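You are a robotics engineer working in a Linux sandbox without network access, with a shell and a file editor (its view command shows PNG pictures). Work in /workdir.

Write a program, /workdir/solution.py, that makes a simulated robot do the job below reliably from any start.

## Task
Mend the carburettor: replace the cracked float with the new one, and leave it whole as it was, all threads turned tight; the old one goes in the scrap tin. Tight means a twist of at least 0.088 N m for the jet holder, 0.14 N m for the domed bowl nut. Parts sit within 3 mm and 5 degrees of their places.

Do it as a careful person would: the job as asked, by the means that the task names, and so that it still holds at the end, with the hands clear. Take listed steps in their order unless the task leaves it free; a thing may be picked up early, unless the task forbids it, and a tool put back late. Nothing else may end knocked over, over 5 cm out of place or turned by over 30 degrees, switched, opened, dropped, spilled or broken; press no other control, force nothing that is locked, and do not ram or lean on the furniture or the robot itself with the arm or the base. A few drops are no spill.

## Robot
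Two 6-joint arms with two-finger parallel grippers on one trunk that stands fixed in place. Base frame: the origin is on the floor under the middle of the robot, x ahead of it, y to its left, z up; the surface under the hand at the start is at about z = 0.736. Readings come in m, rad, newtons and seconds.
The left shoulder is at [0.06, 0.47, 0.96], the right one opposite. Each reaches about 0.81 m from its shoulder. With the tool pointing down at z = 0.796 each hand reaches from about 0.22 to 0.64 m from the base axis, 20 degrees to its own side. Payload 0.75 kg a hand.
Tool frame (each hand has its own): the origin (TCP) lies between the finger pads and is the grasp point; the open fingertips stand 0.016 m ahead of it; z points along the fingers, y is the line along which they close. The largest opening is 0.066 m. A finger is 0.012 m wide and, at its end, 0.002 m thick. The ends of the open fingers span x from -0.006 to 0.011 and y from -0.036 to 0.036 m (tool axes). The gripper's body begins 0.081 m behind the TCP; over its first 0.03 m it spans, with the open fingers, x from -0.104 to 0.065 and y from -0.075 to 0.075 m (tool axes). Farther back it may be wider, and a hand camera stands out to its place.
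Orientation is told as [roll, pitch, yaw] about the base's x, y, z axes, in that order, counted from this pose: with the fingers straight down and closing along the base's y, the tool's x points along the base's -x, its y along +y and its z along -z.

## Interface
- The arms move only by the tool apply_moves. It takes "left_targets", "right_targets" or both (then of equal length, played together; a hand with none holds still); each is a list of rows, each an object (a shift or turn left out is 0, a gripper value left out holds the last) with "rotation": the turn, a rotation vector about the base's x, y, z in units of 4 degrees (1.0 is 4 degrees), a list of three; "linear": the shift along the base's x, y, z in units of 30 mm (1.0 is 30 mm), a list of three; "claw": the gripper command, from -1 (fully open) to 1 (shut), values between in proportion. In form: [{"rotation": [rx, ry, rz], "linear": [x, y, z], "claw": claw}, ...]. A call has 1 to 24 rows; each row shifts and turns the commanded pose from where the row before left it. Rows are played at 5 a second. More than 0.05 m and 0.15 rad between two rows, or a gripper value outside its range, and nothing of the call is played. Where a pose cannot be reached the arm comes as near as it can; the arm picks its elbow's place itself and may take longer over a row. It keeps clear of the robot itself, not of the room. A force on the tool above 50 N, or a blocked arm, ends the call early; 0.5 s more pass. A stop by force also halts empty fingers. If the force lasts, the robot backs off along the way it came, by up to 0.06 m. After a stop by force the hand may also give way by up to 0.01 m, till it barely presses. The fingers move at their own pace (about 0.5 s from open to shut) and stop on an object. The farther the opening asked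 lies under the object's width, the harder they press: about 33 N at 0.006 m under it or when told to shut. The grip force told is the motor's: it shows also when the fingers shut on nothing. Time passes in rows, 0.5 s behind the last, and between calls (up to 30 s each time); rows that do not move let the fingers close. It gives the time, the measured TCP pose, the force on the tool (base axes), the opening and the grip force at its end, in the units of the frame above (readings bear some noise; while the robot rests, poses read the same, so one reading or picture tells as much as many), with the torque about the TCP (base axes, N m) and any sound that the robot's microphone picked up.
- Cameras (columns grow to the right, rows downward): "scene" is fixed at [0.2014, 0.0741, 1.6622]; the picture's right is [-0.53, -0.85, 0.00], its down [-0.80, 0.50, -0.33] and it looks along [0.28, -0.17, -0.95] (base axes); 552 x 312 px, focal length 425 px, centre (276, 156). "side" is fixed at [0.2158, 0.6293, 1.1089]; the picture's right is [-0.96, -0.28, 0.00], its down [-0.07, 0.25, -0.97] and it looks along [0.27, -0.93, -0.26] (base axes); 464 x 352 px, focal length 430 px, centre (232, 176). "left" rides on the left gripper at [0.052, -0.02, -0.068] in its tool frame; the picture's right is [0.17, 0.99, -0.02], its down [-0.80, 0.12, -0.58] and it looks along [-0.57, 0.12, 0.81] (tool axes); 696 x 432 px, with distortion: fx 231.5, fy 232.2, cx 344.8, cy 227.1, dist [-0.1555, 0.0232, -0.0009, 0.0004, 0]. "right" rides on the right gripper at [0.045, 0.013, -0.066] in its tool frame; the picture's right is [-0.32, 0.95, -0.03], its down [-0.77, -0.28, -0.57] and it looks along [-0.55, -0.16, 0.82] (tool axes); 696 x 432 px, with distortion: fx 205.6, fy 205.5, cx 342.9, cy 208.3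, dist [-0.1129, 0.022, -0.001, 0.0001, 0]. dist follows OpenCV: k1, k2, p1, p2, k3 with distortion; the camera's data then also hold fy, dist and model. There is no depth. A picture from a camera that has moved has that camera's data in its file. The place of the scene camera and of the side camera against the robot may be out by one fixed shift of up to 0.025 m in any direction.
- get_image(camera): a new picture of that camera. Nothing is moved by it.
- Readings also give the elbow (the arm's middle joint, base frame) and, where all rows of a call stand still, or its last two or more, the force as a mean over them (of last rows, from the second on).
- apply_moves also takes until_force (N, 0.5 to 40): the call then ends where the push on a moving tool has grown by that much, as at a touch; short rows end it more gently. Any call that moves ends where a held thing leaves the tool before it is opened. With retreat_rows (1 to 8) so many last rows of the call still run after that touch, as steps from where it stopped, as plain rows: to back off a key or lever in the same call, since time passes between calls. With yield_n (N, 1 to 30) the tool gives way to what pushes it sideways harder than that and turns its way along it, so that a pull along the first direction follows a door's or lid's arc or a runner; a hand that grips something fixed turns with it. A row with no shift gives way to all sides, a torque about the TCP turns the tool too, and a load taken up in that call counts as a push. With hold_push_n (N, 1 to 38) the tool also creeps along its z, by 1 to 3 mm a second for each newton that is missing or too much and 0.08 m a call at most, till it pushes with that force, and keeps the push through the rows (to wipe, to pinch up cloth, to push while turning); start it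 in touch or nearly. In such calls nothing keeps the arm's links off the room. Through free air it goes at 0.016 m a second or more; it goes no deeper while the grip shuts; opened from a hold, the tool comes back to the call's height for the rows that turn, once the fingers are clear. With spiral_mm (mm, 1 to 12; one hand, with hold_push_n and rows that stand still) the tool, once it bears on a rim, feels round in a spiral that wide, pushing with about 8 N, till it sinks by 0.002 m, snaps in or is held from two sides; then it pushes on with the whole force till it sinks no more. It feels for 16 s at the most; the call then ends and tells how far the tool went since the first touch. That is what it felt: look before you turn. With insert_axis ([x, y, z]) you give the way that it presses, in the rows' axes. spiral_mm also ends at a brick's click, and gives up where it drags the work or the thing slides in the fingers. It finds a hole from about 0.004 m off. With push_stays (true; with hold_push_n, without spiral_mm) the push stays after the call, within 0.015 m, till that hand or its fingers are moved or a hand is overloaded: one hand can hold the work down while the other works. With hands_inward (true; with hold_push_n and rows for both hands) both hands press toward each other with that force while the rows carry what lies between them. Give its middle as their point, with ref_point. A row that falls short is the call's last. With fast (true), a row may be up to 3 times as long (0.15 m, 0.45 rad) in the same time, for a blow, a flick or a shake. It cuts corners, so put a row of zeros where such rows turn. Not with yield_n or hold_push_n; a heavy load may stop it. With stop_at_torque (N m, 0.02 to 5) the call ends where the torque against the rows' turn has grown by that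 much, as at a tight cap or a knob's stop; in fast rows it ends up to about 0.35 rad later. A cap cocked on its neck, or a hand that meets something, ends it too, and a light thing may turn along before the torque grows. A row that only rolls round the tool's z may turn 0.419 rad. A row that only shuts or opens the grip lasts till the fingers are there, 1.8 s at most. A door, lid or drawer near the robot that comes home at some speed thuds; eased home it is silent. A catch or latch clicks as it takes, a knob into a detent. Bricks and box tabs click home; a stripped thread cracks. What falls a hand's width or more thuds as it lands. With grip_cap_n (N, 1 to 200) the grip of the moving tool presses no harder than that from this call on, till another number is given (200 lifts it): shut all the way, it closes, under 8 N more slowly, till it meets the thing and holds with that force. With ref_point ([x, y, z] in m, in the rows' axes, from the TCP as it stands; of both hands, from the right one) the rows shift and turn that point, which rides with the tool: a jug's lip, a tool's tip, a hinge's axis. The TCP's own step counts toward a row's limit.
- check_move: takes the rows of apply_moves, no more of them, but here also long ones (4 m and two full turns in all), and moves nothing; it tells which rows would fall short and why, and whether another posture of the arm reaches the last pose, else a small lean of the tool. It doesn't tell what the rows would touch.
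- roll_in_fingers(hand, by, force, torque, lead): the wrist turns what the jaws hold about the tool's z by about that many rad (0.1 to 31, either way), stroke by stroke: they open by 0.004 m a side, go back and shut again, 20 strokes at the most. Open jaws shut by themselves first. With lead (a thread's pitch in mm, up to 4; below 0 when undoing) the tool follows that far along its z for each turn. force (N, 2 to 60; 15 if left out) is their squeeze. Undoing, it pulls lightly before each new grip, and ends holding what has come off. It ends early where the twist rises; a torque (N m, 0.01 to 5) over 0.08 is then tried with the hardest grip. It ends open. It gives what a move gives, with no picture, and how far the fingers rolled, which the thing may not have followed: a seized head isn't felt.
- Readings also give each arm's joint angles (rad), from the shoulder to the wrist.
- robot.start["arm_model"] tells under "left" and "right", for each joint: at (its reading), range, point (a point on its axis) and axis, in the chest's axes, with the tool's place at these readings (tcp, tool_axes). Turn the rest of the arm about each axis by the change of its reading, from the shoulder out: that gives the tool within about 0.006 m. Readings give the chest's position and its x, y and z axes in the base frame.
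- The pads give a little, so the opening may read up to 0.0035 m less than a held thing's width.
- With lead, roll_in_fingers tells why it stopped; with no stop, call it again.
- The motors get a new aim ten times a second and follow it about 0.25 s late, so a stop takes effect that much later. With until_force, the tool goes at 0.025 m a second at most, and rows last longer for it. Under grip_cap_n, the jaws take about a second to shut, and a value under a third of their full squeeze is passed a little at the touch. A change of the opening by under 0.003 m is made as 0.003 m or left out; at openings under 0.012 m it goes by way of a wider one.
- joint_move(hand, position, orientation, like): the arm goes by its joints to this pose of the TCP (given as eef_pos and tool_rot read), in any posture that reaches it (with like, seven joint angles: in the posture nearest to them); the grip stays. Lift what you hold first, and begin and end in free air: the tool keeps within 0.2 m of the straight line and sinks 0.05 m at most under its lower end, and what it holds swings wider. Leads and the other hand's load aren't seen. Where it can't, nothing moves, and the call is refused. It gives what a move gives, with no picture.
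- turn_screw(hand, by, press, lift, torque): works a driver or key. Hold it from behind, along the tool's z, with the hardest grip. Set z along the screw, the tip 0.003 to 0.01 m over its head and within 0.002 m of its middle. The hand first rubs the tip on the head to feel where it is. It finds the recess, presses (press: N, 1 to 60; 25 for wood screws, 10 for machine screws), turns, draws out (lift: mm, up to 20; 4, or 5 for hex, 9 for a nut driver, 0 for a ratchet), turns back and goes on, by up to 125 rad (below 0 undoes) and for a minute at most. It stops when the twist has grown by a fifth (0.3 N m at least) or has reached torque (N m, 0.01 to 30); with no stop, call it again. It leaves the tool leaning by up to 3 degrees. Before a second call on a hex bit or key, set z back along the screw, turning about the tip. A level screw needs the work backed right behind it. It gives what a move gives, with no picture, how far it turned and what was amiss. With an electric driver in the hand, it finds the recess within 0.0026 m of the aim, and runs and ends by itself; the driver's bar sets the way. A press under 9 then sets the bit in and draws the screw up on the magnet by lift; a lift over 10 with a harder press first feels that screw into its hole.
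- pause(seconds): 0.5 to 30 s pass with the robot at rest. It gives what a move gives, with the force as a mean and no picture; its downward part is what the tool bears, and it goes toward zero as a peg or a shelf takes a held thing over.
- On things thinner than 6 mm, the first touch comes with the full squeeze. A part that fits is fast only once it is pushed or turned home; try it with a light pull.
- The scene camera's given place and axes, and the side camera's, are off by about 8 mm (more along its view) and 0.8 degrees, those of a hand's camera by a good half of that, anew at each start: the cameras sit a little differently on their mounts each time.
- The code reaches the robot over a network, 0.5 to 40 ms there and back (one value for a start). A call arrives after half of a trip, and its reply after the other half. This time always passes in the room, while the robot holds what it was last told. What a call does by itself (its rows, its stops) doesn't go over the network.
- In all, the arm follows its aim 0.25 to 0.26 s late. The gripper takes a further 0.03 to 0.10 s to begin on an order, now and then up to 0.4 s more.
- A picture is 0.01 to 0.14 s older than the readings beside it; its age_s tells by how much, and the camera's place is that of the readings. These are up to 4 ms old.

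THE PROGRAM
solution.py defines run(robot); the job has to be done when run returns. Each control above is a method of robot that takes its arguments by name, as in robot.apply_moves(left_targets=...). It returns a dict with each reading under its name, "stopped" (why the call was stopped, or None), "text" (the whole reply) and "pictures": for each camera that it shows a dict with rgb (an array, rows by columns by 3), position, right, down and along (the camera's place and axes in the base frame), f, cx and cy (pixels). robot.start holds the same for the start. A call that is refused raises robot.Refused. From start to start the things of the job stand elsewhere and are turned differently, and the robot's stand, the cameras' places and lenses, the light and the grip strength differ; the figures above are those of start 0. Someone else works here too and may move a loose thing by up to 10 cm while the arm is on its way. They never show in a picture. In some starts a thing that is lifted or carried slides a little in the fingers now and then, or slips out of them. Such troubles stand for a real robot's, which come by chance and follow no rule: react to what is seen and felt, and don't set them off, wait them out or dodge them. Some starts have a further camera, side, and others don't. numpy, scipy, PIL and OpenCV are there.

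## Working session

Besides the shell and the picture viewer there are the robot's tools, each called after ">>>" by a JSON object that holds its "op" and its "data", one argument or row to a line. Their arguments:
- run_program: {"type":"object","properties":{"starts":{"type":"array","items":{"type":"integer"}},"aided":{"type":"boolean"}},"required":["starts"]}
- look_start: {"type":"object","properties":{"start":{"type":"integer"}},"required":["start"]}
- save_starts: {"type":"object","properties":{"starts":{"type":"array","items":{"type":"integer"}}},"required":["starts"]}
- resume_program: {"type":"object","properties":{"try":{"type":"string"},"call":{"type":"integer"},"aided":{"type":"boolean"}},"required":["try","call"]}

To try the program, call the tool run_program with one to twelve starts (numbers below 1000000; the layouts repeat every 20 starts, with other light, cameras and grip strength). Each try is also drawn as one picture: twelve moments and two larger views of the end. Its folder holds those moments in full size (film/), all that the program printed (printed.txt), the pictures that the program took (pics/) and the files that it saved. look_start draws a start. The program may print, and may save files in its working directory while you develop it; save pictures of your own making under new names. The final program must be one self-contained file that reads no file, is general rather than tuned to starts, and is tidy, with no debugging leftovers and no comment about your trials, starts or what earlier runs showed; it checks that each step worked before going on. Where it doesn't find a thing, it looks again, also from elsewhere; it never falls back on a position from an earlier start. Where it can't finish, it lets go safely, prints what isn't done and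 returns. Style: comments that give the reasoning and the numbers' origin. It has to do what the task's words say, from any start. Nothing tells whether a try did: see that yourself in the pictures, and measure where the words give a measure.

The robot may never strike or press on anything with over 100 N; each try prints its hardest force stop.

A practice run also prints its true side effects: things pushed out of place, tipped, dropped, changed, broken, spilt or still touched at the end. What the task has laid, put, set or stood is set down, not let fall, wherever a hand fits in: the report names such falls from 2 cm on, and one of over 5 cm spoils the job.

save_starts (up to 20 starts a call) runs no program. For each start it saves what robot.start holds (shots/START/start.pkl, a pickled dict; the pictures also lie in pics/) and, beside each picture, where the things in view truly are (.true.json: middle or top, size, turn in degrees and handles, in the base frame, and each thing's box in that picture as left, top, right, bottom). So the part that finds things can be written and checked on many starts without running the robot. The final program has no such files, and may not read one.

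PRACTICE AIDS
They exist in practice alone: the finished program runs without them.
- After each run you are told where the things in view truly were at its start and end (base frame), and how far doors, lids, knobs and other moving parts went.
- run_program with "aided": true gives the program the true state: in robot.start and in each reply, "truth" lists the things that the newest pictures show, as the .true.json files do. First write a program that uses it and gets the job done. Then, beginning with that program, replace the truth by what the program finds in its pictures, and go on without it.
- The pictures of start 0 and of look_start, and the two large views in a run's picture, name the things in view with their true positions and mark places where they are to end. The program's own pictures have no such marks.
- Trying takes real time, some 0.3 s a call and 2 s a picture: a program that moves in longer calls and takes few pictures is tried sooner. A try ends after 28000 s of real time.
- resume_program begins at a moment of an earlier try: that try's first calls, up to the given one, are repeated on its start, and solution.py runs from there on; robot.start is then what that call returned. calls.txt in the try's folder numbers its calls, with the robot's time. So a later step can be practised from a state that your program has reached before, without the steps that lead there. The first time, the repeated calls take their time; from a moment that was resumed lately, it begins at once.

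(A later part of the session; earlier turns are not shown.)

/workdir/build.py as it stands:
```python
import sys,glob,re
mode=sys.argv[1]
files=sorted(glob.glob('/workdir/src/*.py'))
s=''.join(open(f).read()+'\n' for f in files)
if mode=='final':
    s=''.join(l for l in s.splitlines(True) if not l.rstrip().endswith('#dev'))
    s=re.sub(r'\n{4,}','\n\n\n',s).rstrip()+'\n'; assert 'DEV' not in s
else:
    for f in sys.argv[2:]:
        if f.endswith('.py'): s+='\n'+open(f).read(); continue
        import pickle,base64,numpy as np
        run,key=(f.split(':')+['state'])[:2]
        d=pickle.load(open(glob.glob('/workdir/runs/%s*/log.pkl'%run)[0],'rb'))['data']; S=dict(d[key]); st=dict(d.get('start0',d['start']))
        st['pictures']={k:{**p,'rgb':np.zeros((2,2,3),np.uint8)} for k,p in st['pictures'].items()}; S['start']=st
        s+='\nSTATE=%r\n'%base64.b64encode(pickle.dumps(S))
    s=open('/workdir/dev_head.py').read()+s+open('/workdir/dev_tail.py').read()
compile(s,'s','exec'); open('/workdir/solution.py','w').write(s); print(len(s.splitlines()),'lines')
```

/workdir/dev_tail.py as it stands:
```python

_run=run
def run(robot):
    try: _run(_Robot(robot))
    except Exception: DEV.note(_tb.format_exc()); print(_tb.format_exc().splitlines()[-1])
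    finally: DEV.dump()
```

```bash
cd /workdir && sed -n 1,330p src/60_job.py
```

```text
# ---------------------------------------------------------------- the job

# Fingertip poses for the survey of the right arm (mirrored for the left), all over 4 cm above the tallest part:
# x, y, z, yaw, and the tilts away from the shoulder and across. Varied tilts and yaws bring out the offsets.
SURVEY = [(.36, -.50, .95, -.4, .1, -.1), (.36, -.42, .95, .3, 0, 0), (.42, -.34, .97, .5, .25, 0),
          (.28, -.30, .94, 0, 0, .2), (.36, -.25, .94, -.9, 0, 0), (.42, -.20, .95, .2, 0, -.2),
          (.34, -.18, .94, 1.4, 0, 0), (.34, -.16, .95, 2.4, 0, 0), (.30, -.14, .99, .8, -.2, 0),
          (.40, -.08, .96, 0, .3, 0), (.28, -.04, .95, -.6, 0, 0), (.33, 0, .96, .5, .3, .15),
          (.30, .06, .97, -.1, .45, -.15)]
SIXTH = np.pi / 3           # a hexagon's period
PITCH = 0.001               # of both threads
ROLL_END = 2.93             # the last joint's range is 3.05 rad either way
SIDE_LIMIT = 0.5            # a wall may stand by the bench: the hands go out little farther than the shoulders
HARD_GRIP = 33              # N, all that the gripper has


class Job:
    def __init__(self, robot):
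        self.arms = [Arm(robot, "right"), Arm(robot, "left")]
        self.working, self.last_round = None, None

    # ------------------------------------------------------------ getting to know the scene

    def stand_by(self, arm):
        place = arm.kin.shoulder * LEVEL + [0.24, 0, 0.99]
        arm.jump(arm.posture(place, arm.attitude(place)) - arm.offsets)

    def scan(self, arm, shift):
        mirror, views = 1 if arm.side == "right" else -1, []
        back = norm(arm.stand_back(FINGERS_DOWN, 0.2, 0.07))
        # A narrow lens leaves gaps, so it takes a second row of pictures on its way home, from farther back.
        for (x, y, z, yaw, lean, sway), back in [(pose, 0) for pose in SURVEY] + [
                (pose, back) for pose in SURVEY[::-1] if back > 0.04]:
            place = (np.array([x, y, z]) + shift) * [1, mirror, 1]
            outward = unit((place - arm.kin.shoulder) * LEVEL)
            R = turn(lean * np.cross(outward, UP) + sway * mirror * outward) @ turn(UP * yaw * mirror) @ FINGERS_DOWN
            arm.glide(place - back * outward, R, pace=0.03, rest=4)
            views.append(arm.look())
        self.stand_by(arm)
        return views

    def survey(self):
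        """Calibrate both arms and find all things; if anything is missed, look again from other places."""
        DEV.mark("survey")  #dev
        for shift in ((0, 0, 0), (0.02, 0, 0.02), (-0.03, 0.02, 0.01)):
            self.withdraw()
            try:
                return self.recognise({arm: self.scan(arm, shift) for arm in self.arms})
            except Trouble as trouble:
                missed = trouble
                DEV.note("RESURVEY", trouble)  #dev
        raise missed

    def recognise(self, views):
        washers = {}
        for arm in self.arms:
            calibrate(arm, views[arm])
            score, washers[arm] = find_carburettor(views[arm], arm.table)
            DEV.note(arm.side, "carb", float(score), washers[arm] * 1e3, arm.table, arm.offsets * 1e3)  #dev
            if score < 0.3:
                raise Trouble("the carburettor was not found")
        self.main = main = min(self.arms, key=lambda arm: norm((washers[arm] - arm.kin.shoulder) * LEVEL))
        self.table = main.table
        for arm in self.arms:       # each arm's own picture of the room is off by some mm: use the main arm's
            shift = np.r_[(washers[main] - washers[arm])[:2], main.table - arm.table]
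            arm.shift_frame(shift)
            for view in views[arm]:
                view.C = view.C + shift
        middle, close = washers[main], None
        for _ in range(3):
            self.mm, self.foot = (middle[2] - self.table) / WASHER_MIDDLE, np.r_[middle[:2], self.table]
            close = close or self.walk_round(main)
            middle, share = fit(close, scaled(WASHER_EDGE, self.mm), middle, [0.005, 0.005, 0.01, 0.0005], reach=0.005)
        DEV.note("main", main.side, "foot", self.foot * 1e3, "scale", self.mm * 1e3, "share", share)  #dev
        if share < 0.5 or not 0.00085 < self.mm < 0.00115:
            raise Trouble("the carburettor's washer was not recognised")
        self.mm = self.feel_height(main) / NUT_TOP
        self.parts = {name: Part(name, self.mm, **sizes) for name, sizes in PARTS.items()}
        for part in self.parts.values():
            part.place = self.seat(part)
        score, self.tin, self.tin_yaw = max((find_tin(seen, self.foot, 0.35, TIN_SIZE * self.mm)
                                             for seen in views.values()), key=lambda found: found[0])
        DEV.note("tin", float(score), self.tin * 1e3, self.tin_yaw)  #dev
        if score < 0.4:
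            raise Trouble("the scrap tin was not found")
        new, middle = self.parts["new float"], np.array([0.38, self.foot[1], self.table + BOARD_SIZE[2] * self.mm])
        places, scores, seen = max(((*search(seen[::2], new.rims, middle, 0.4, 0.003), seen) for seen in views.values()),
                                   key=lambda found: found[1].max())
        new.place, new.on = places[scores.argmax()], "table"
        DEV.note("float", scores.max(), scores[norm(places - new.place) > 0.02].max(), new.place * 1e3)  #dev
        if scores.max() < 0.65:
            raise Trouble("the new float was not found")
        self.board = Plan(seen, middle[2]).board(new.place, BOARD_SIZE * self.mm)
        spots, rooms = zip(*(Plan(seen, self.table).room() for seen in views.values()))
        self.lay_out(spots[0], np.max(rooms, axis=0))

    def lay_out(self, spots, room):
        """Map where a part might stand, by each spot's distance from the nearest edge or pin, and the leaflet's height."""
        centre, yaw, size = self.board
        beyond = outside(spots, *self.board)
        # A pin stands up to 4 cm in from each corner of the board.
        from_pins = norm((np.abs((spots - centre) @ turn(UP * yaw)) - size / 2) * LEVEL) - 0.04
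        self.room = np.where(beyond < 0, np.minimum(-beyond, from_pins), np.minimum(beyond, room))
        self.spots = spots + (beyond < 0)[..., None] * UP * size[2]
        # What is not wood behind the other things is the leaflet; it rises 14 mm for each 10 from its front edge.
        paper = (room == 0) & (spots[..., 0] > self.foot[0] + 0.12) & (beyond > 0.02) & (norm(spots - self.tin) > 0.1)
        self.leaflet = np.minimum(0.014 * np.maximum.accumulate(paper).cumsum(0), 0.22)

    def feel_height(self, arm):
        """Touch the nut's top with shut fingers; mirror images in the steel make the camera's figure unsure."""
        top, R = self.foot + UP * NUT_TOP * self.mm, arm.attitude(self.foot)
        arm.grip(15)
        arm.settle(top + 0.014 * UP, R, 0.001, 0.004)
        arm.creep(top - 0.007 * UP, R, step=0.0015)
        felt = arm.p[2]
        DEV.st(arm, top, "touch")  #dev
        arm.bear(0)
        arm.creep(top + 0.012 * UP, R, step=0.004)
        if abs(felt - top[2]) > 0.006:
            raise Trouble("the domed nut is not where the camera saw it")
        return felt - self.table

    # ------------------------------------------------------------ looking closely

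    def seat(self, part):
        return self.foot + UP * part.seat

    def walk_round(self, arm, lean=0.0):
        """Three pictures of the carburettor from different sides, so that one-sided errors cancel."""
        above, views = self.foot + UP * (NUT_TOP * self.mm + 0.02), []
        if self.last_round and self.last_round[-1].motors is arm.motors and not lean:
            views, self.last_round = self.last_round, None          # the hand has not moved since
            return views
        for spin in (0.5, -0.5, 0.0) if lean else (2.1, -2.1, 0.0):
            R = arm.attitude(self.foot, spin, lean)
            self.travel(arm, arm.within_reach(above + arm.stand_back(R, 0.09, 0.035), R, 0.25), R, FULL_OPENING)
            views.append(arm.look())
        return views

    def landmark(self):
        """The rims by which the body is known in its present state."""
        nut = self.parts["domed nut"]
        if self.parts["bowl"].on != "stud":
            return scaled(GASKET, self.mm)
        if nut.on == "stud":
            return [(rings + [0, nut.place[2] - self.table], *rest) for rings, *rest in nut.rims]
        return scaled([(STUD_RINGS, "not red" if self.parts["washer"].on == "stud" else "brass", FAR)], self.mm)

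    def body_in(self, views, radius):
        """The body's foot in these views, or None if it is not within radius of where it stood."""
        places, scores = max((search(views, self.landmark(), self.foot + UP * z, radius) for z in (0, 0.003, -0.003)),
                             key=lambda found: found[1].max())
        foot, share = fit(views, self.landmark(), places[scores.argmax()], [0.003, 0.003, 0.003, 0.0002], 0.002)
        DEV.note("body", (foot - self.foot) * 1e3, scores.max(), share)  #dev
        return foot if scores.max() > 0.55 else None

    def locate_body(self, arm, lean=0.0):
        """The body stands loose and may have shifted. Only the main arm's view counts; the other's is laid onto it."""
        for _ in range(3):
            views = self.walk_round(arm, lean)
            foot = next((at for radius in (0.02, 0.12) for at in [self.body_in(views, radius)] if at is not None), None)
            if foot is not None:
                moved = foot - self.foot
                if arm is self.main or norm(moved) > 0.025:
                    self.foot = self.foot + moved * LEVEL
                else:
                    arm.shift_frame(-moved)
                if norm(moved) < 0.008:
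                    return
        raise Trouble("the carburettor is no longer where it stood")

    def inspect(self, arm, part):
        """Score and place of a part on the stud: as low as it can go by itself, or (less likely) perched higher up."""
        self.last_round = views = self.walk_round(arm)
        low = self.seat(part) + UP * np.clip(part.place[2] - self.seat(part)[2], 0, part.turns * PITCH)
        doubt = 0.3 if part.home else 0.15
        score, rise = max((search(views, part.rims[:1], low + UP * rise, 0.005)[1].max() - doubt * (rise > 0), rise)
                          for rise in [0, *np.arange(0.006, self.table + STUD_TOP * self.mm + 0.003 - low[2], 0.003)])
        DEV.note("inspect", rise, score)  #dev
        part.home = part.home and score > 0.55 and not rise
        return score, low + UP * rise

    def things(self, but):
        """Upright cylinders (foot, radius, height) round what stands on the table."""
        return ([(self.foot, 0.072, 0.025), (self.foot, 0.06, 0.09), (self.foot, 0.03, 0.155), (self.tin, 0.066, 0.025)]
                + [(p.place, p.radius, p.height) for p in self.parts.values() if p.on == "table" and p is not but])

    def vantages(self, arm, place, spin=0.0, lean=0.0):
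        """Pictures from high over a place, then from six spots round it."""
        for offset in [np.zeros(3), *circles([(0.11, 0)], 6)]:
            R = arm.attitude(place + offset, spin, lean)
            spot = place + offset + arm.stand_back(R, 0.18, 0.07)
            spot[:2] = np.clip(spot[:2], (0.25, -SIDE_LIMIT), (0.52, SIDE_LIMIT))       # between trunk and leaflet
            self.travel(arm, self.overhead(arm, spot, R), R, None if arm.load else FULL_OPENING)
            yield arm.look(), offset

    def sight(self, views, part, centre, radius):
        """Score and place of a part that lies on the table or on the board."""
        found = []
        for view in views:
            view.hidden = view.hidden | cover(view, [self.foot + circles([(0.03, 0.03), (0.03, 0.13), (0.01, 0.15)])])
        for level in (0, self.board[2][2]):
            places, scores = search(views, part.rims, np.r_[centre[:2], self.table + level], radius)
            scores -= 0.1 * ((outside(places, *self.board) < part.radius / 2) != (level > 0))
            for other in self.parts.values():
                if other is not part and other.on == "table":
                    scores[norm((places - other.place) * LEVEL) < other.radius + 0.005] = 0
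            found.append((scores.max(), places[scores.argmax()]))
        score, place = max(found, key=lambda option: option[0])
        place = fit(views[-1:], part.rims, place, [0.003, 0.003, 1e-5, 0.0004])[0]
        DEV.note("seen", (place - part.place) * 1e3, *[float(f[0]) for f in found])  #dev
        return score, place

    def look_for(self, arm, part, lean=0.0):
        """Find a loose part 10 cm round its last place (farther from the later vantages); gives the view or None."""
        for view, offset in self.vantages(arm, part.place, 0.0, lean):
            for radius in (0.015, 0.13):
                score, place = self.sight([view], part, part.place + offset * (radius > 0.1), radius)
                if score > (0.7 if radius > 0.1 else 0.62):
                    part.place, part.on = place, "table"
                    return view
        return None

    def lies_in_tin(self, view, part):
        view.hidden = view.hidden | cover(view, [part.place + circles([(part.radius, 0), (part.radius, part.height)])])
        score, tin, yaw = find_tin([view], np.r_[part.place[:2], self.table], 0.13, TIN_SIZE * self.mm)
        DEV.note("in tin", float(score), (tin - part.place) * 1e3)  #dev
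        return score > 0.25 and outside(part.place, tin, yaw, TIN_SIZE * self.mm) < -part.radius / 2

    def track_down(self, arm, part, lean):
        """See where a part has got to. A doubtful match on the stud counts only if the table shows none."""
        at_stud = norm((part.place - self.foot) * LEVEL) < 0.03
        score, place = self.inspect(self.main, part) if at_stud else (0, None)
        view = None if part.home or score > 0.72 else self.look_for(arm, part, lean)
        if view and part.name == "cracked float" and self.lies_in_tin(view, part):
            part.on = "tin"
        elif not view and score > 0.55:
            part.place, part.on = place, "stud"
        elif not view:
            raise Trouble("the %s cannot be found" % part.name)

    def locate_tin(self, arm, part, lean):
        for _ in range(3):
            for view, _ in self.vantages(arm, self.tin, self.stance(arm, part, self.tin, lean)[1], lean):
                score, tin, yaw = find_tin([view], self.tin, 0.13, TIN_SIZE * self.mm)
                DEV.note("tin", float(score), (tin - self.tin) * 1e3)  #dev
                if score > 0.35:
                    break
            else:
                raise Trouble("the scrap tin cannot be found")
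            moved, self.tin, self.tin_yaw = norm(tin - self.tin), tin, yaw
            if moved < 0.012:
                return

    # ------------------------------------------------------------ moving about

    def withdraw(self):
        """Lift the working hand clear and put both arms to their own sides."""
        if self.working:
            self.working.glide(self.overhead(self.working, self.working.p, self.working.R), self.working.R)
        for arm in [self.working] if self.working else self.arms:
            self.stand_by(arm)
        self.working = None

    def travel(self, arm, place, R, opening=None):
        """Go to a pose by way of a level that is above everything, and come to rest there."""
        if self.working not in (None, arm):
            self.withdraw()
        self.working = arm
        if norm((place - arm.p) * LEVEL) > 0.012:
            for waypoint, axes in ((arm.p, arm.R), (place, R)):
                waypoint = self.overhead(arm, waypoint, axes)
                arm.glide(waypoint, axes)
                arm.settle(waypoint, axes, 0.006)
            arm.refresh()
        elif place[2] < arm.p[2] - 0.05:                    # turn the hand while it is still high
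            arm.glide(self.overhead(arm, place, R), R)
        arm.glide(place, R, pace=0.012)
        arm.settle(place, R, 0.002, 0.004)
        arm.steady(opening=opening)

    def overhead(self, arm, place, R):
        return arm.within_reach(np.r_[place[:2], self.table + NUT_TOP * self.mm + 0.03], R, 0.4)

    def clearance(self, part, place, R):
        """Least gap between the open hand, round a part at a place, and what stands about."""
        hand = [corner for corners in finger_solids(part.opening) for corner in corners]
        hand += itertools.product(np.linspace(-0.104, 0.065, 9), np.linspace(-0.075, 0.075, 8), (-0.081, -0.12, -0.16))
        hand = place + UP * part.hold + (np.array(hand) - UP * TIP) @ R.T
        paper = ndimage.map_coordinates(self.leaflet, (hand - self.spots[0, 0]).T[:2] / 0.01, order=0, mode="nearest")
        gaps = [np.maximum(norm((hand - at) * LEVEL) - radius, hand[:, 2] - at[2] - height)
                for at, radius, height in self.things(part) if norm((place - at) * LEVEL) > 0.02]
        return np.min(gaps + [np.where(paper > 0, (hand[:, 2] - self.table - paper) / 2, 1.0)])

    def stance(self, arm, part, place, lean):
        """The cost and the spin of the best way for this arm to hold a part at a place with this lean."""
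        best = (np.inf, 0.0)
        for spin in (0, 0.3, -0.3, 0.6, -0.6) + (() if lean else (1, -1, 1.5, -1.5, 2, -2, 2.6, -2.6)):
            R = arm.attitude(place, spin, lean)
            high = np.r_[place[:2], self.table + STUD_TOP * self.mm + 0.012 + part.hold]
            q = arm.kin.posture(high - R[:, 2] * TIP, R)
            if q is not None and arm.kin.allows(q) and q[2] > 0.25:
                gap = self.clearance(part, place, R)
                cost = lean + 0.1 * abs(spin) + 2 * max(0.75 - q[2], 0) + 30 * max(0.015 - gap, 0) + 300 * max(-gap, 0)
                best = min(best, (cost, spin))
        return best

    def route(self, part, places):
        """The arm and lean that best serve all these places. Small parts are left to the main arm, held upright."""
        leans = np.radians(np.arange(0, 41, 5)) if part.rest is None else [0.0]
        arms = self.arms if "float" in part.name else [self.main]
        cost, arm, lean = min(((sum(self.stance(arm, part, place, lean)[0] for place in places), arm, lean)
                               for arm in arms for lean in leans), key=lambda way: way[0] + 0.1 * (way[1] is not self.main))
        DEV.note("route", arm.side, lean, cost)  #dev
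        if cost == np.inf:
            raise Trouble("the %s is out of reach" % part.name)
        return arm, lean

    def parking_spot(self, arm, part, lean):
        """A free spot at easy reach (0.42 m from the shoulder), near the carburettor but clear of trunk and leaflet.
        The fixed table is liked better than the loose board."""
        need = max(part.radius, part.opening / 2) + 0.022
        free = (self.room > need) & (np.abs(self.spots[..., 1]) < SIDE_LIMIT)
        for at, radius, height in self.things(part):
            free &= norm((self.spots - at) * LEVEL) > need + radius + min(max(height, part.height), 0.04)
        spots = self.spots[free]
        cost = (np.abs(norm((spots - arm.kin.shoulder) * LEVEL) - 0.42) + 0.3 * norm(spots - self.foot)
                + 3 * np.maximum(0.19 - norm(spots - self.foot), 0) + 0.06 * (spots[:, 2] > self.table)
                + np.maximum(0.06 - self.room[free], 0)
```

```bash
cd /workdir && sed -n 331,642p src/60_job.py; tail -n +100 runs/023_start117/notes.txt
```

```text
                + 2 * np.maximum(spots[:, 0] - self.foot[0] - 0.1, 0) + 2 * np.maximum(0.3 - spots[:, 0], 0))
        for spot in spots[np.argsort(cost)][:300]:
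            if self.stance(arm, part, spot, lean)[0] < lean + 0.3:
                return spot
        raise Trouble("there is no free place for the %s" % part.name)

    # ------------------------------------------------------------ taking and setting down

    def grasp(self, arm, part, R):
        """Close on a part from just above it. Where its height is too unsure, the fingertips first feel for it."""
        by_touch = part.rest is not None and (part.on != "stud" or not part.hold)
        # A leaning fingertip's lowest corner hangs lower, by its 8 mm half width times the lean.
        goal = part.place + UP * (part.rest if by_touch else part.hold + 0.008 * norm(R[:2, 2]))
        arm.release(part.width + 0.009 if by_touch and not part.turns else part.opening)
        if by_touch:
            arm.creep(goal - 0.012 * UP, R, step=0.0015)
            arm.bear(3 if not part.hold else 1)
        elif arm.creep(goal, R):
            arm.settle(np.r_[goal[:2], max(goal[2], arm.p[2] - 0.001)], R)
            arm.steady()
        else:
            arm.bear(0)
        miss = arm.p - goal
        DEV.st(arm, goal, "pre-grip")  #dev
        if miss[2] > (0.006 if by_touch else 0.003) or norm(miss[:2]) > 0.002:
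            raise Mishap("the fingers did not get round the %s" % part.name)
        if by_touch and part.on != "stud":
            part.place = part.place + miss * UP
        arm.grip(part.squeeze)
        DEV.st(arm, goal, "gripped")  #dev
        if not -0.004 < arm.width - part.width < 0.003:     # the pads give up to 3.5 mm
            raise Mishap("the fingers missed the %s" % part.name)
        arm.carry(part)
        DEV.snap(arm)  #dev

    def rise(self, arm, part):
        """Open, and go straight up till the fingers are clear of the part and the stud."""
        top = max(arm.p[2], part.place[2] + part.height)
        if norm((arm.p - self.foot) * LEVEL) < 0.03:
            top = max(top, self.table + STUD_TOP * self.mm)
        line, R = arm.tcp + arm.R[:, 2] * TIP, arm.R
        arm.release(part.opening)
        DEV.st(arm, line, "released")  #dev
        arm.creep(arm.within_reach(np.r_[line[:2], top + 0.008], R, 0.25), R, step=0.004, limit=8)

    def let_go(self, arm, part, on):
        """Take the pressure off first, or the opening fingers would drag the part."""
        arm.bear(1)
        part.place, part.on = arm.p.copy(), on
        self.rise(arm, part)

    def set_down(self, arm, part, lean, on):
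        DEV.mark("set " + part.name)  #dev
        if on == "tin":
            self.locate_tin(arm, part, lean)
        place = self.tin + UP * TIN_FLOOR * self.mm if on == "tin" else self.parking_spot(arm, part, lean)
        R = arm.attitude(place, self.stance(arm, part, place, lean)[1], lean)
        self.travel(arm, place + UP * (0.035 if on == "tin" else 0.022), R)
        DEV.snap(arm)  #dev
        if arm.creep(place - 0.014 * UP, R):
            raise Trouble("nothing took the %s's weight" % part.name)
        DEV.st(arm, place, "down")  #dev
        self.let_go(arm, part, on)
        DEV.snap(arm)  #dev

    def pick_up(self, arm, part, lean):
        DEV.mark("pick " + part.name)  #dev
        was, from_above = part.place, self.look_for(arm, part, lean)
        if not from_above or norm(part.place - was) > 0.02:
            raise Mishap("the %s has been moved" % part.name)
        R = arm.attitude(part.place, self.stance(arm, part, part.place, lean)[1], lean)
        self.travel(arm, part.place + UP * (part.height + 0.015), R, FULL_OPENING)
        score, place = self.sight([from_above, arm.look()], part, part.place, 0.015)
        if score < 0.55:
            raise Mishap("the %s has been moved" % part.name)
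        part.place = place
        self.grasp(arm, part, R)
        arm.creep(arm.p + 0.008 * UP, R, step=0.004, limit=8)

    # ------------------------------------------------------------ on and off the stud

    def draw_off(self, arm, R):
        above = self.foot + UP * (STUD_TOP * self.mm + 0.01)
        free = arm.creep(above, R, step=0.003, limit=4.5)
        DEV.st(arm, above, "drawn", free)  #dev
        DEV.snap(arm)  #dev
        return free

    def take_off(self, arm, part, lean):
        DEV.mark("take " + part.name)  #dev
        R, part.home = arm.attitude(self.foot, 0.0, lean), False
        part.place = np.r_[self.foot[:2], part.place[2]]
        if part.turns:
            return self.unscrew(arm, part)
        self.grasp(arm, part, R)
        for angle in (0.6, -1.2, 1.2, -1.2, 0.6):
            if self.draw_off(arm, R):
                return
            arm.bear(-2)            # a part that binds on the stud comes loose when twisted under a light pull
            if not lean:
                arm.roll(angle)
                R = arm.upright()
        self.thread_on(arm, part, R)
        self.let_go(arm, part, "stud")
        raise Mishap("the %s sticks on the stud" % part.name)

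    def feel_for_hole(self, arm, centre, R):
        """Slide round in widening circles, bearing down lightly, till the part sinks."""
        top = arm.p[2]
        arm.bear(4)
        for radius, count in ((0.0, 2), (0.0012, 8), (0.0024, 12), (0.0036, 16)):
            for offset in circles([(radius, 0)], count):
                arm.nudge(0.8 * (centre + offset - arm.p) * LEVEL + np.clip(arm.force[2] - 5, -3, 6) * 0.0003 * UP, R)
                if arm.p[2] < top - 0.0013:
                    DEV.st(arm, centre, "sank", radius)  #dev
                    return True
        return False

    def thread_on(self, arm, part, R):
        """Lower the held part over the stud till it rests on its seat, or a nut on its thread."""
        goal = self.seat(part) + UP * part.turns * PITCH
        # Left standing on the stud's tip the domed nut is only 2.5 mm too high; the other parts 5 mm or more.
        line, margin = goal - 0.008 * UP, 0.0014 if part.name == "domed nut" else 0.003
        for _ in range(4):
            arm.creep(line, R, step=0.002)
            DEV.st(arm, goal, "contact")  #dev
            DEV.snap(arm)  #dev
            if arm.p[2] < goal[2] + margin:
                return arm.p[2] > goal[2] - 0.004
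            if not self.feel_for_hole(arm, line, R):
                return False
            line[:2] = arm.p[:2]
        return False

    def put_on(self, arm, part, lean):
        DEV.mark("put " + part.name)  #dev
        R = arm.attitude(self.foot, 2.6 if part.turns else 0.0, lean)       # wound back for a long first stroke
        self.travel(arm, arm.within_reach(self.foot + UP * (STUD_TOP * self.mm + 0.016), R, 0.2), R)
        DEV.snap(arm)  #dev
        if not self.thread_on(arm, part, R):
            raise Mishap("the %s did not go over the stud" % part.name)
        if part.turns:
            self.screw_down(arm, part)
        else:
            self.let_go(arm, part, "stud")
        part.home = True

    # ------------------------------------------------------------ threads

    def regrip(self, arm, part, end, squeeze):
        """Open, roll by whole sixths toward one end (+1, -1) of the wrist's range, centre and grip again."""
        arm.release(part.opening + 0.004)
        arm.roll(end * SIXTH * np.floor((ROLL_END - end * arm.aim[5]) / SIXTH), fast=True)
        arm.refresh()
        goal = part.place + UP * part.hold
        arm.settle(goal, arm.upright(), 0.0008)
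        arm.steady()
        arm.grip(squeeze)
        DEV.st(arm, goal, "regrip")  #dev
        if abs(arm.width - part.width) > 0.004:
            raise Mishap("the fingers missed the %s" % part.name)

    def face_flats(self, arm, part):
        """Feel the hexagon's width at three angles and turn the fingers to where it is least."""
        widths = []
        for _ in range(3):
            arm.grip(10)
            widths.append(arm.width)
            arm.release(part.opening)
            arm.roll(SIXTH / 3)
        widest = np.angle(np.dot(widths, np.exp(2j * np.pi * np.arange(3) / 3))) / 6
        DEV.note("flats", np.array(widths) * 1e3, widest)  #dev
        arm.roll(widest - SIXTH / 2)

    def unscrew(self, arm, part):
        arm.release(part.opening)
        arm.creep(part.place + UP * part.hold, arm.upright())
        arm.steady()
        self.face_flats(arm, part)
        turns, start, free = 0.0, part.place[2], self.seat(part)[2] + part.turns * PITCH
        while turns < part.turns + 4:
            self.regrip(arm, part, 1, part.squeeze if turns else HARD_GRIP)
            arm.bear(1 if turns else 8)         # keeps the loose body from turning along while the thread breaks free
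            before = arm.q[5]
            arm.roll(-ROLL_END - arm.aim[5])
            turns += (before - arm.q[5]) / (2 * np.pi)
            part.place[2] = min(start + turns * PITCH, free)
            DEV.st(arm, self.seat(part), "undone", turns)  #dev
            arm.bear(1)
            if turns > part.turns + 0.9:
                arm.carry(part)
                DEV.snap(arm)  #dev
                if self.draw_off(arm, arm.upright()):
                    return
                arm.bear(0)
                arm.carry(None)
        raise Mishap("the %s does not come off" % part.name)

    def screw_down(self, arm, part):
        """Run the nut down its thread, in short steps near the end, till the twist rises; then tighten it."""
        turns, twists = 0.0, []
        part.place, part.on = self.seat(part) + UP * part.turns * PITCH, "stud"
        arm.carry(None)
        while turns < part.turns + 3:
            arm.bear(5)
            while arm.aim[5] < ROLL_END - 0.2:
                step = min(0.4 if turns < part.turns - 1.5 else 0.14, ROLL_END - 0.1 - arm.aim[5])
                arm.roll(step)
                turns += step / (2 * np.pi)
                part.place = self.seat(part) + UP * max(part.turns - turns, 0) * PITCH
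                twists.append(arm.moment[2])
                idle = np.median(twists)                    # what the wrist's own friction reads
                if len(twists) > 4 and twists[-1] > idle + 0.06 and arm.twist() > idle + 0.06:
                    DEV.note("snug after", turns, np.array(twists[-4:]) - idle, arm.moment[2] - idle, idle)  #dev
                    return self.tighten(arm, part, idle)
            DEV.st(arm, self.seat(part), "done up", turns, np.array(twists[-20:]).max())  #dev
            arm.bear(1)
            self.regrip(arm, part, -1, part.squeeze)
        raise Mishap("the %s does not get tight" % part.name)

    def tighten(self, arm, part, idle):
        """Go 0.07 N m past the figure asked, over twice the reading's error, and hold the loose body down."""
        part.place = self.seat(part)
        arm.bear(1)
        self.regrip(arm, part, -1, HARD_GRIP)
        arm.bear(12)
        twists = [0.0]
        while min(twists[-2:]) < part.torque + 0.07 and len(twists) < 18:       # 0.008 N m more for each degree
            arm.roll(0.04, rest=0)
            twists.append(arm.twist() - idle)
        DEV.note("twists", np.array(twists))  #dev
        DEV.st(arm, self.seat(part), "tight")  #dev
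        arm.bear(1)
        DEV.snap(arm)  #dev
        if min(twists[-2:]) < part.torque + 0.03:
            raise Mishap("the %s does not get tight" % part.name)
        self.rise(arm, part)

    # ------------------------------------------------------------ the steps

    def back_off(self, part):
        """Get the hand out of a mishap: put down what it still holds, else just open and rise."""
        arm = self.working
        lean = np.arcsin(norm(arm.R[:2, 2]))
        for _ in range(3):
            with contextlib.suppress(Mishap):
                if not arm.load:
                    return self.rise(arm, part)
                if norm((arm.p - self.foot) * LEVEL) < 0.03:
                    arm.bear(0)
                    if not self.draw_off(arm, arm.R):
                        return self.let_go(arm, part, "stud")
                return self.set_down(arm, part, lean if lean > 0.05 else 0.0, "table")
        raise Trouble("the %s hand cannot get clear of the %s" % (arm.side, part.name))

    def move(self, name, to):
        """Bring a part to the table, the tin or the stud, and see that it is there; go on from wherever it is."""
        part, reason = self.parts[name], "the %s does not stay in its place" % name
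        for _ in range(10):
            self.locate_body(self.main)
            goals = {"table": [], "tin": [self.tin], "stud": [self.seat(part)]}[to]
            arm, lean = self.route(part, [part.place] + goals)
            if arm is not self.main or lean:
                self.locate_body(arm, lean)
            try:
                (self.take_off if part.on == "stud" else self.pick_up)(arm, part, lean)
                if to == "stud":
                    self.put_on(arm, part, lean)
                else:
                    self.set_down(arm, part, lean, to)
            except Mishap as mishap:
                reason = str(mishap)
                DEV.note("MISHAP", reason, arm.p * 1e3)  #dev
                DEV.snap(arm)  #dev
                self.back_off(part)
            self.track_down(arm, part, lean)
            if part.on == to and (part.home or to != "stud"):
                return
        raise Trouble(reason)

    def finish(self):
        """Lower whatever is still held till something takes its weight, let go, and take the hands away."""
        arm = self.working
        if arm and arm.load:
            arm.creep(np.r_[arm.p[:2], self.table - 0.01], arm.R)
            self.let_go(arm, arm.load, None)
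        if arm:
            arm.release(FULL_OPENING)
        self.withdraw()


OUTER_PARTS = ["domed nut", "washer", "bowl", "jet holder", "baffle"]
STEPS = ([(name, "table") for name in OUTER_PARTS] + [("cracked float", "tin"), ("new float", "stud")]
         + [(name, "stud") for name in reversed(OUTER_PARTS)])


def run(robot):
    job, to_do = Job(robot), list(STEPS)
    try:
        job.survey()
        while to_do:
            DEV.checkpoint(job, len(STEPS) - len(to_do))  #dev
            job.move(*to_do[0])
            to_do.pop(0)
    except (Trouble, robot.Refused) as trouble:
        print("Stopped: %s. Not done: %s." % (trouble, ", ".join("%s to the %s" % step for step in to_do)))
        DEV.note(_tb.format_exc())  #dev
    try:
        job.finish()
    except (Trouble, robot.Refused) as trouble:
        print("The hands are not clear: %s." % trouble)
    DEV.note("END", len(to_do))  #dev
 808 route left 0 0
 808 == take washer
 851 pre-grip [0.2 -0.2 -2.9] w29.7 F4 
 852 gripped [0.3 -0.1 -2.9] w17.6 F-0 
 853      T ttor body [312, 141, 817] y-70 t0 re washer [313, 140, 877] y-76 t0
 868 drawn True [0.1 -0.2 0.3] w17.6 F-3 
 869      T ttor body [312, 141, 817] y-70 t0 re washer [313, 140, 897] y-76 t0
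 869 == set washer
 876      T ttor body [312, 141, 817] y-70 t0 re washer [418, 447, 772] y-26 t0
 890 down [0.1 0.2 3.3] w17.6 F12 
 897 released [0.0 0.0 0.0] w33.7 F-1 
 907      T ttor body [312, 141, 817] y-70 t0 re washer [419, 447, 750] y-27 t0
 913 seen [ 0.89  0.26 -3.79] 1 0.9
 913 CP 6
 932 body [-0.14 -0.13 -0.57] 1 0.9872
 932 route left 0 0
 932 == pick washer
 938 seen [-0.36 -0.22 -0.  ] 1 0.9
 944 seen [-0.23  0.09 -0.  ] 1 0.9
 963 pre-grip [-0.6 -0.1 0.7] w29.7 F4 
 964 gripped [-0.9 -2.1 0.4] w17.6 F4 
 965      T ttor body [312, 141, 817] y-70 t0 re washer [418, 445, 750] y-26 t0
 974 == put washer
 980      T ttor body [312, 141, 817] y-70 t0 re washer [313, 140, 904] y-76 t0
 997 contact [0.5 -0.6 -0.4] w17.6 F7 
 998      T ttor body [312, 141, 817] y-70 t0 re washer [313, 140, 877] y-76 t0
1000 released [0.1 -0.4 0.1] w33.7 F1 
1031 inspect 0 1
1034 END 0
```

```bash
cd /workdir && python3 build.py dev && grep -n "^STEPS" solution.py && cp -r src src_v3 && python3 -c "import ast;ast.parse(open('solution.py').read())" && wc -l solution.py
```

```text
1550 lines
1524:STEPS = ([(name, "table") for name in OUTER_PARTS] + [("cracked float", "tin"), ("new float", "stud")]
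1550 solution.py
```

>>> {"op": "run_program", "data": {
  "starts": [113,117,100,101,102,104,106,107,109,110,112,119],
  "aided": true
}}

```text
start 113: the program ran to its end; ended at 1469 s after 1192 calls; force stops 0; side effects: carb old float is still touched; picture: runs/024_start113/film.png
truly, at the start (base frame, m): carburettor body middle [0.478, -0.074, 0.806], turned -81.0 degrees; float middle [0.447, -0.289, 0.75], turned 30.0 degrees; float bowl middle [0.478, -0.074, 0.843], turned -81.0 degrees; red fibre washer middle [0.478, -0.074, 0.869], turned -81.0 degrees; domed bowl nut middle [0.478, -0.074, 0.878], turned -81.0 degrees; scrap tin top [0.464, 0.076, 0.738], turned -89.0 degrees; carburettor parts board middle [0.499, -0.296, 0.742], turned -82.0 degrees; scrap tin middle [0.464, 0.076, 0.747], turned -89.0 degrees
truly, at the end (base frame, m): carburettor body middle [0.479, -0.074, 0.806], turned -74.0 degrees; float middle [0.447, -0.289, 0.75], turned 30.0 degrees; baffle plate middle [0.358, -0.286, 0.739], turned -81.0 degrees; float bowl middle [0.313, 0.005, 0.759], turned -60.0 degrees; red fibre washer middle [0.484, -0.466, 0.736], turned -113.0 degrees; jet holder middle [0.327, -0.148, 0.739], turned -162.0 degrees; domed bowl nut middle [0.359, -0.214, 0.742], turned -49.0 degrees; cracked float middle [0.465, 0.074, 0.778], turned -63.0 degrees; scrap tin top [0.464, 0.076, 0.738], turned -89.0 degrees; scrap tin middle [0.464, 0.076, 0.747], turned -89.0 degrees; carburettor leaflet middle [0.735, -0.019, 0.867], turned -78.0 degrees; carburettor parts board middle [0.499, -0.296, 0.742], turned -82.0 degrees
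Stopped: the left arm would leave its joints' range. Not done: cracked float to the tin, new float to the stud, baffle to the stud, jet holder to the stud, bowl to the stud, washer to the stud, domed nut to the stud.
The hands are not clear: the left arm would leave its joints' range.

start 117: the program ran to its end; ended at 2172 s after 1825 calls; force stops 0; side effects: none; picture: runs/024_start117/film.png
truly, at the start (base frame, m): carburettor body middle [0.312, 0.14, 0.817], turned -70.0 degrees; float middle [0.33, -0.017, 0.764], turned 51.0 degrees; float bowl middle [0.312, 0.14, 0.852], turned -70.0 degrees; domed bowl nut middle [0.312, 0.14, 0.885], turned -70.0 degrees; scrap tin top [0.342, 0.279, 0.753], turned -73.0 degrees; scrap tin middle [0.342, 0.279, 0.762], turned -73.0 degrees; carburettor leaflet middle [0.672, 0.206, 0.881], turned -77.0 degrees
truly, at the end (base frame, m): carburettor body middle [0.318, 0.153, 0.817], turned -71.0 degrees; float middle [0.318, 0.154, 0.839], turned 57.0 degrees; baffle plate middle [0.318, 0.153, 0.854], turned -80.0 degrees; float bowl middle [0.307, 0.438, 0.772], turned -22.0 degrees; jet holder middle [0.318, 0.153, 0.863], turned -135.0 degrees; domed bowl nut middle [0.42, 0.387, 0.756], turned 76.0 degrees; cracked float middle [0.346, 0.278, 0.761], turned 36.0 degrees; scrap tin top [0.342, 0.279, 0.753], turned -73.0 degrees; scrap tin middle [0.342, 0.279, 0.762], turned -73.0 degrees
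Stopped: the jet holder cannot be found. Not done: jet holder to the stud, bowl to the stud, washer to the stud, domed nut to the stud.

start 100: the program ran to its end; ended at 3585 s after 3156 calls; force stops 0; side effects: none; picture: runs/024_start100/film.png
truly, at the start (base frame, m): carburettor body middle [0.418, -0.059, 0.809], turned -107.0 degrees; float middle [0.272, -0.254, 0.752], turned -121.0 degrees; float bowl middle [0.418, -0.059, 0.846], turned -107.0 degrees; red fibre washer middle [0.418, -0.059, 0.872], turned -107.0 degrees; domed bowl nut middle [0.418, -0.059, 0.881], turned -107.0 degrees; scrap tin top [0.491, 0.059, 0.74], turned -85.0 degrees; scrap tin middle [0.491, 0.059, 0.749], turned -85.0 degrees; carburettor parts board middle [0.321, -0.283, 0.744], turned -104.0 degrees
truly, at the end (base frame, m): carburettor body middle [0.416, -0.066, 0.809], turned -122.0 degrees; float middle [0.416, -0.066, 0.833], turned -134.0 degrees; float bowl middle [0.416, -0.067, 0.846], turned -120.0 degrees; red fibre washer middle [0.415, -0.066, 0.872], turned -121.0 degrees; domed bowl nut middle [0.416, -0.066, 0.881], turned -4.0 degrees; cracked float middle [0.494, 0.055, 0.748], turned -109.0 degrees; scrap tin top [0.491, 0.058, 0.74], turned -85.0 degrees; carburettor parts board middle [0.321, -0.283, 0.744], turned -104.0 degrees

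start 101: the program ran to its end; ended at 2424 s after 2042 calls; force stops 0; side effects: none; picture: runs/024_start101/film.png
truly, at the start (base frame, m): carburettor body middle [0.435, -0.051, 0.806], turned -96.0 degrees; float middle [0.373, -0.168, 0.749], turned -100.0 degrees; float bowl middle [0.435, -0.051, 0.843], turned -96.0 degrees; red fibre washer middle [0.435, -0.051, 0.87], turned -96.0 degrees; domed bowl nut middle [0.435, -0.051, 0.879], turned -96.0 degrees; scrap tin top [0.467, 0.115, 0.736], turned -73.0 degrees; scrap tin middle [0.467, 0.115, 0.744], turned -73.0 degrees; carburettor parts board middle [0.401, -0.26, 0.74], turned -93.0 degrees
truly, at the end (base frame, m): carburettor body middle [0.439, -0.058, 0.806], turned -107.0 degrees; float middle [0.44, -0.057, 0.83], turned 54.0 degrees; baffle plate middle [0.439, -0.058, 0.845], turned -123.0 degrees; float bowl middle [0.546, -0.326, 0.757], turned -128.0 degrees; red fibre washer middle [0.426, -0.247, 0.742], turned -127.0 degrees; jet holder middle [0.439, -0.058, 0.855], turned 156.0 degrees; domed bowl nut middle [0.484, -0.437, 0.74], turned -85.0 degrees; cracked float middle [0.469, 0.115, 0.745], turned -87.0 degrees; scrap tin top [0.467, 0.115, 0.736], turned -73.0 degrees; carburettor parts board middle [0.401, -0.26, 0.74], turned -93.0 degrees
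Stopped: the jet holder cannot be found. Not done: jet holder to the stud, bowl to the stud, washer to the stud, domed nut to the stud.

start 102: the program ran to its end; ended at 1955 s after 1622 calls; force stops 0; side effects: none; picture: runs/024_start102/film.png
truly, at the start (base frame, m): carburettor body middle [0.345, -0.001, 0.817], turned -79.0 degrees; float middle [0.404, -0.256, 0.762], turned -23.0 degrees; float bowl middle [0.345, -0.001, 0.854], turned -79.0 degrees; red fibre washer middle [0.345, -0.001, 0.879], turned -79.0 degrees; domed bowl nut middle [0.345, -0.001, 0.888], turned -79.0 degrees; scrap tin top [0.479, 0.072, 0.75], turned -102.0 degrees; scrap tin middle [0.479, 0.072, 0.758], turned -102.0 degrees; carburettor parts board middle [0.451, -0.285, 0.754], turned -85.0 degrees
truly, at the end (base frame, m): carburettor body middle [0.345, -0.001, 0.817], turned -79.0 degrees; float middle [0.346, -0.001, 0.841], turned 7.0 degrees; baffle plate middle [0.346, -0.002, 0.856], turned -68.0 degrees; float bowl middle [0.449, -0.447, 0.77], turned -134.0 degrees; red fibre washer middle [0.451, -0.316, 0.755], turned -118.0 degrees; jet holder middle [0.319, -0.247, 0.75], turned 130.0 degrees; domed bowl nut middle [0.309, -0.186, 0.753], turned 36.0 degrees; cracked float middle [0.484, 0.071, 0.758], turned -71.0 degrees; scrap tin top [0.466, 0.077, 0.75], turned -94.0 degrees; carburettor parts board middle [0.451, -0.284, 0.754], turned -85.0 degrees
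Stopped: the baffle is out of reach. Not done: baffle to the stud, jet holder to the stud, bowl to the stud, washer to the stud, domed nut to the stud.

start 104: the program ran to its end; ended at 2970 s after 2560 calls; force stops 0; side effects: none; picture: runs/024_start104/film.png
truly, at the start (base frame, m): carburettor body middle [0.373, -0.108, 0.82], turned -83.0 degrees; float middle [0.324, -0.29, 0.765], turned 153.0 degrees; float bowl middle [0.373, -0.108, 0.857], turned -83.0 degrees; red fibre washer middle [0.373, -0.108, 0.883], turned -83.0 degrees; domed bowl nut middle [0.373, -0.108, 0.891], turned -83.0 degrees; scrap tin top [0.386, 0.045, 0.753], turned -83.0 degrees; scrap tin middle [0.386, 0.045, 0.761], turned -83.0 degrees; carburettor parts board middle [0.328, -0.345, 0.757], turned -103.0 degrees; carburettor leaflet middle [0.71, -0.144, 0.881], turned -108.0 degrees
truly, at the end (base frame, m): carburettor body middle [0.367, -0.113, 0.82], turned -90.0 degrees; float middle [0.367, -0.113, 0.844], turned 166.0 degrees; float bowl middle [0.368, -0.113, 0.857], turned -87.0 degrees; red fibre washer middle [0.368, -0.113, 0.883], turned -96.0 degrees; jet holder middle [0.367, -0.113, 0.868], turned -23.0 degrees; domed bowl nut middle [0.367, -0.113, 0.891], turned 7.0 degrees; cracked float middle [0.386, 0.046, 0.761], turned -75.0 degrees; scrap tin top [0.384, 0.046, 0.753], turned -82.0 degrees; carburettor parts board middle [0.328, -0.345, 0.757], turned -103.0 degrees

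start 106: the program ran to its end; ended at 4004 s after 3553 calls; force stops 0; side effects: none; picture: runs/024_start106/film.png
truly, at the start (base frame, m): carburettor body middle [0.322, -0.087, 0.814], turned -106.0 degrees; float middle [0.275, -0.252, 0.759], turned 162.0 degrees; float bowl middle [0.322, -0.087, 0.851], turned -106.0 degrees; red fibre washer middle [0.322, -0.087, 0.876], turned -106.0 degrees; domed bowl nut middle [0.322, -0.087, 0.885], turned -106.0 degrees; scrap tin top [0.358, 0.086, 0.747], turned -94.0 degrees; scrap tin middle [0.358, 0.086, 0.755], turned -94.0 degrees; carburettor parts board middle [0.308, -0.275, 0.751], turned -92.0 degrees; carburettor leaflet middle [0.656, -0.139, 0.876], turned -100.0 degrees
truly, at the end (base frame, m): carburettor body middle [0.325, -0.086, 0.814], turned -115.0 degrees; float middle [0.325, -0.086, 0.838], turned 162.0 degrees; float bowl middle [0.325, -0.087, 0.851], turned -114.0 degrees; jet holder middle [0.325, -0.086, 0.862], turned -137.0 degrees; domed bowl nut middle [0.325, -0.086, 0.885], turned 101.0 degrees; cracked float middle [0.366, 0.086, 0.755], turned -92.0 degrees; scrap tin top [0.358, 0.085, 0.747], turned -94.0 degrees; carburettor parts board middle [0.309, -0.275, 0.751], turned -92.0 degrees

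start 107: the program ran to its end; ended at 2918 s after 2523 calls; force stops 0; side effects: none; picture: runs/024_start107/film.png
truly, at the start (base frame, m): carburettor body middle [0.338, 0.016, 0.807], turned -63.0 degrees; float middle [0.369, -0.182, 0.753], turned 152.0 degrees; float bowl middle [0.338, 0.016, 0.842], turned -63.0 degrees; red fibre washer middle [0.338, 0.016, 0.867], turned -63.0 degrees; domed bowl nut middle [0.338, 0.016, 0.876], turned -63.0 degrees; scrap tin top [0.474, 0.079, 0.742], turned -78.0 degrees; carburettor parts board middle [0.442, -0.231, 0.745], turned -87.0 degrees; scrap tin middle [0.474, 0.079, 0.75], turned -78.0 degrees
truly, at the end (base frame, m): carburettor body middle [0.337, 0.016, 0.807], turned -71.0 degrees; float middle [0.337, 0.017, 0.83], turned 157.0 degrees; float bowl middle [0.337, 0.016, 0.842], turned -66.0 degrees; red fibre washer middle [0.338, 0.016, 0.867], turned -51.0 degrees; domed bowl nut middle [0.337, 0.016, 0.876], turned 102.0 degrees; cracked float middle [0.476, 0.077, 0.75], turned -26.0 degrees; scrap tin top [0.474, 0.078, 0.742], turned -78.0 degrees; carburettor parts board middle [0.442, -0.231, 0.745], turned -87.0 degrees

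start 109: the program ran to its end; ended at 2711 s after 2364 calls; force stops 0; side effects: none; picture: runs/024_start109/film.png
truly, at the start (base frame, m): carburettor body middle [0.326, -0.106, 0.807], turned -63.0 degrees; float middle [0.386, -0.256, 0.752], turned -34.0 degrees; float bowl middle [0.326, -0.106, 0.843], turned -63.0 degrees; red fibre washer middle [0.326, -0.106, 0.869], turned -63.0 degrees; domed bowl nut middle [0.326, -0.106, 0.878], turned -63.0 degrees; scrap tin top [0.43, 0.067, 0.74], turned -111.0 degrees; scrap tin middle [0.43, 0.067, 0.748], turned -111.0 degrees; carburettor parts board middle [0.395, -0.324, 0.744], turned -93.0 degrees
truly, at the end (base frame, m): carburettor body middle [0.327, -0.106, 0.807], turned -66.0 degrees; float middle [0.327, -0.106, 0.83], turned -17.0 degrees; float bowl middle [0.327, -0.106, 0.843], turned -64.0 degrees; jet holder middle [0.327, -0.106, 0.854], turned 30.0 degrees; domed bowl nut middle [0.432, -0.315, 0.751], turned -8.0 degrees; cracked float middle [0.431, 0.065, 0.748], turned -45.0 degrees; scrap tin top [0.43, 0.067, 0.74], turned -111.0 degrees; carburettor parts board middle [0.395, -0.324, 0.744], turned -93.0 degrees
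Stopped: the washer cannot be found. Not done: washer to the stud, domed nut to the stud.

start 110: the program ran to its end; ended at 2825 s after 2457 calls; force stops 0; side effects: none; picture: runs/024_start110/film.png
truly, at the start (base frame, m): carburettor body middle [0.336, -0.048, 0.811], turned -122.0 degrees; float middle [0.314, -0.186, 0.757], turned 8.0 degrees; float bowl middle [0.336, -0.048, 0.847], turned -122.0 degrees; red fibre washer middle [0.336, -0.048, 0.872], turned -122.0 degrees; domed bowl nut middle [0.336, -0.048, 0.881], turned -122.0 degrees; scrap tin top [0.452, 0.036, 0.745], turned -123.0 degrees; carburettor parts board middle [0.316, -0.298, 0.749], turned -112.0 degrees; scrap tin middle [0.452, 0.036, 0.754], turned -123.0 degrees
truly, at the end (base frame, m): carburettor body middle [0.335, -0.048, 0.811], turned -122.0 degrees; float middle [0.335, -0.049, 0.834], turned 138.0 degrees; float bowl middle [0.335, -0.048, 0.847], turned -130.0 degrees; red fibre washer middle [0.335, -0.048, 0.872], turned -150.0 degrees; jet holder middle [0.335, -0.048, 0.858], turned -134.0 degrees; domed bowl nut middle [0.335, -0.048, 0.881], turned 56.0 degrees; cracked float middle [0.454, 0.036, 0.753], turned -142.0 degrees; scrap tin top [0.451, 0.036, 0.745], turned -123.0 degrees; carburettor parts board middle [0.316, -0.298, 0.749], turned -112.0 degrees

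start 112: the program ran to its end; ended at 3244 s after 2883 calls; force stops 0; side effects: none; picture: runs/024_start112/film.png
truly, at the start (base frame, m): carburettor body middle [0.389, -0.08, 0.815], turned -106.0 degrees; float middle [0.275, -0.209, 0.758], turned 126.0 degrees; float bowl middle [0.389, -0.08, 0.852], turned -106.0 degrees; red fibre washer middle [0.389, -0.08, 0.878], turned -106.0 degrees; domed bowl nut middle [0.389, -0.08, 0.887], turned -106.0 degrees; scrap tin top [0.413, 0.06, 0.745], turned -70.0 degrees; scrap tin middle [0.413, 0.06, 0.753], turned -70.0 degrees; carburettor parts board middle [0.263, -0.278, 0.75], turned -102.0 degrees; carburettor leaflet middle [0.687, -0.121, 0.874], turned -84.0 degrees
truly, at the end (base frame, m): carburettor body middle [0.387, -0.068, 0.815], turned -109.0 degrees; float middle [0.388, -0.067, 0.838], turned 124.0 degrees; baffle plate middle [0.387, -0.068, 0.854], turned -106.0 degrees; float bowl middle [0.387, -0.067, 0.852], turned -99.0 degrees; red fibre washer middle [0.389, -0.066, 0.886], turned -83.0 degrees; domed bowl nut middle [0.425, -0.268, 0.749], turned -122.0 degrees; cracked float middle [0.413, 0.061, 0.754], turned -112.0 degrees; scrap tin top [0.413, 0.061, 0.745], turned -70.0 degrees; carburettor parts board middle [0.263, -0.277, 0.75], turned -102.0 degrees
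Stopped: the carburettor is no longer where it stood. Not done: domed nut to the stud.

start 119: the program ran to its end; ended at 3158 s after 2767 calls; force stops 0; side effects: none; picture: runs/024_start119/film.png
truly, at the start (base frame, m): carburettor body middle [0.33, -0.07, 0.814], turned -116.0 degrees; float middle [0.31, -0.337, 0.76], turned 14.0 degrees; float bowl middle [0.33, -0.07, 0.849], turned -116.0 degrees; red fibre washer middle [0.33, -0.07, 0.875], turned -116.0 degrees; domed bowl nut middle [0.33, -0.07, 0.883], turned -116.0 degrees; scrap tin top [0.465, 0.043, 0.748], turned -97.0 degrees; scrap tin middle [0.465, 0.043, 0.756], turned -97.0 degrees; carburettor parts board middle [0.353, -0.365, 0.752], turned -96.0 degrees; carburettor leaflet middle [0.736, -0.074, 0.877], turned -110.0 degrees
truly, at the end (base frame, m): carburettor body middle [0.331, -0.072, 0.814], turned -120.0 degrees; float middle [0.331, -0.071, 0.837], turned 38.0 degrees; float bowl middle [0.33, -0.072, 0.849], turned -117.0 degrees; red fibre washer middle [0.33, -0.072, 0.874], turned -113.0 degrees; jet holder middle [0.331, -0.072, 0.86], turned 109.0 degrees; domed bowl nut middle [0.331, -0.072, 0.883], turned 159.0 degrees; cracked float middle [0.468, 0.043, 0.756], turned -99.0 degrees; scrap tin top [0.467, 0.041, 0.748], turned -97.0 degrees; carburettor parts board middle [0.353, -0.365, 0.752], turned -96.0 degrees
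```

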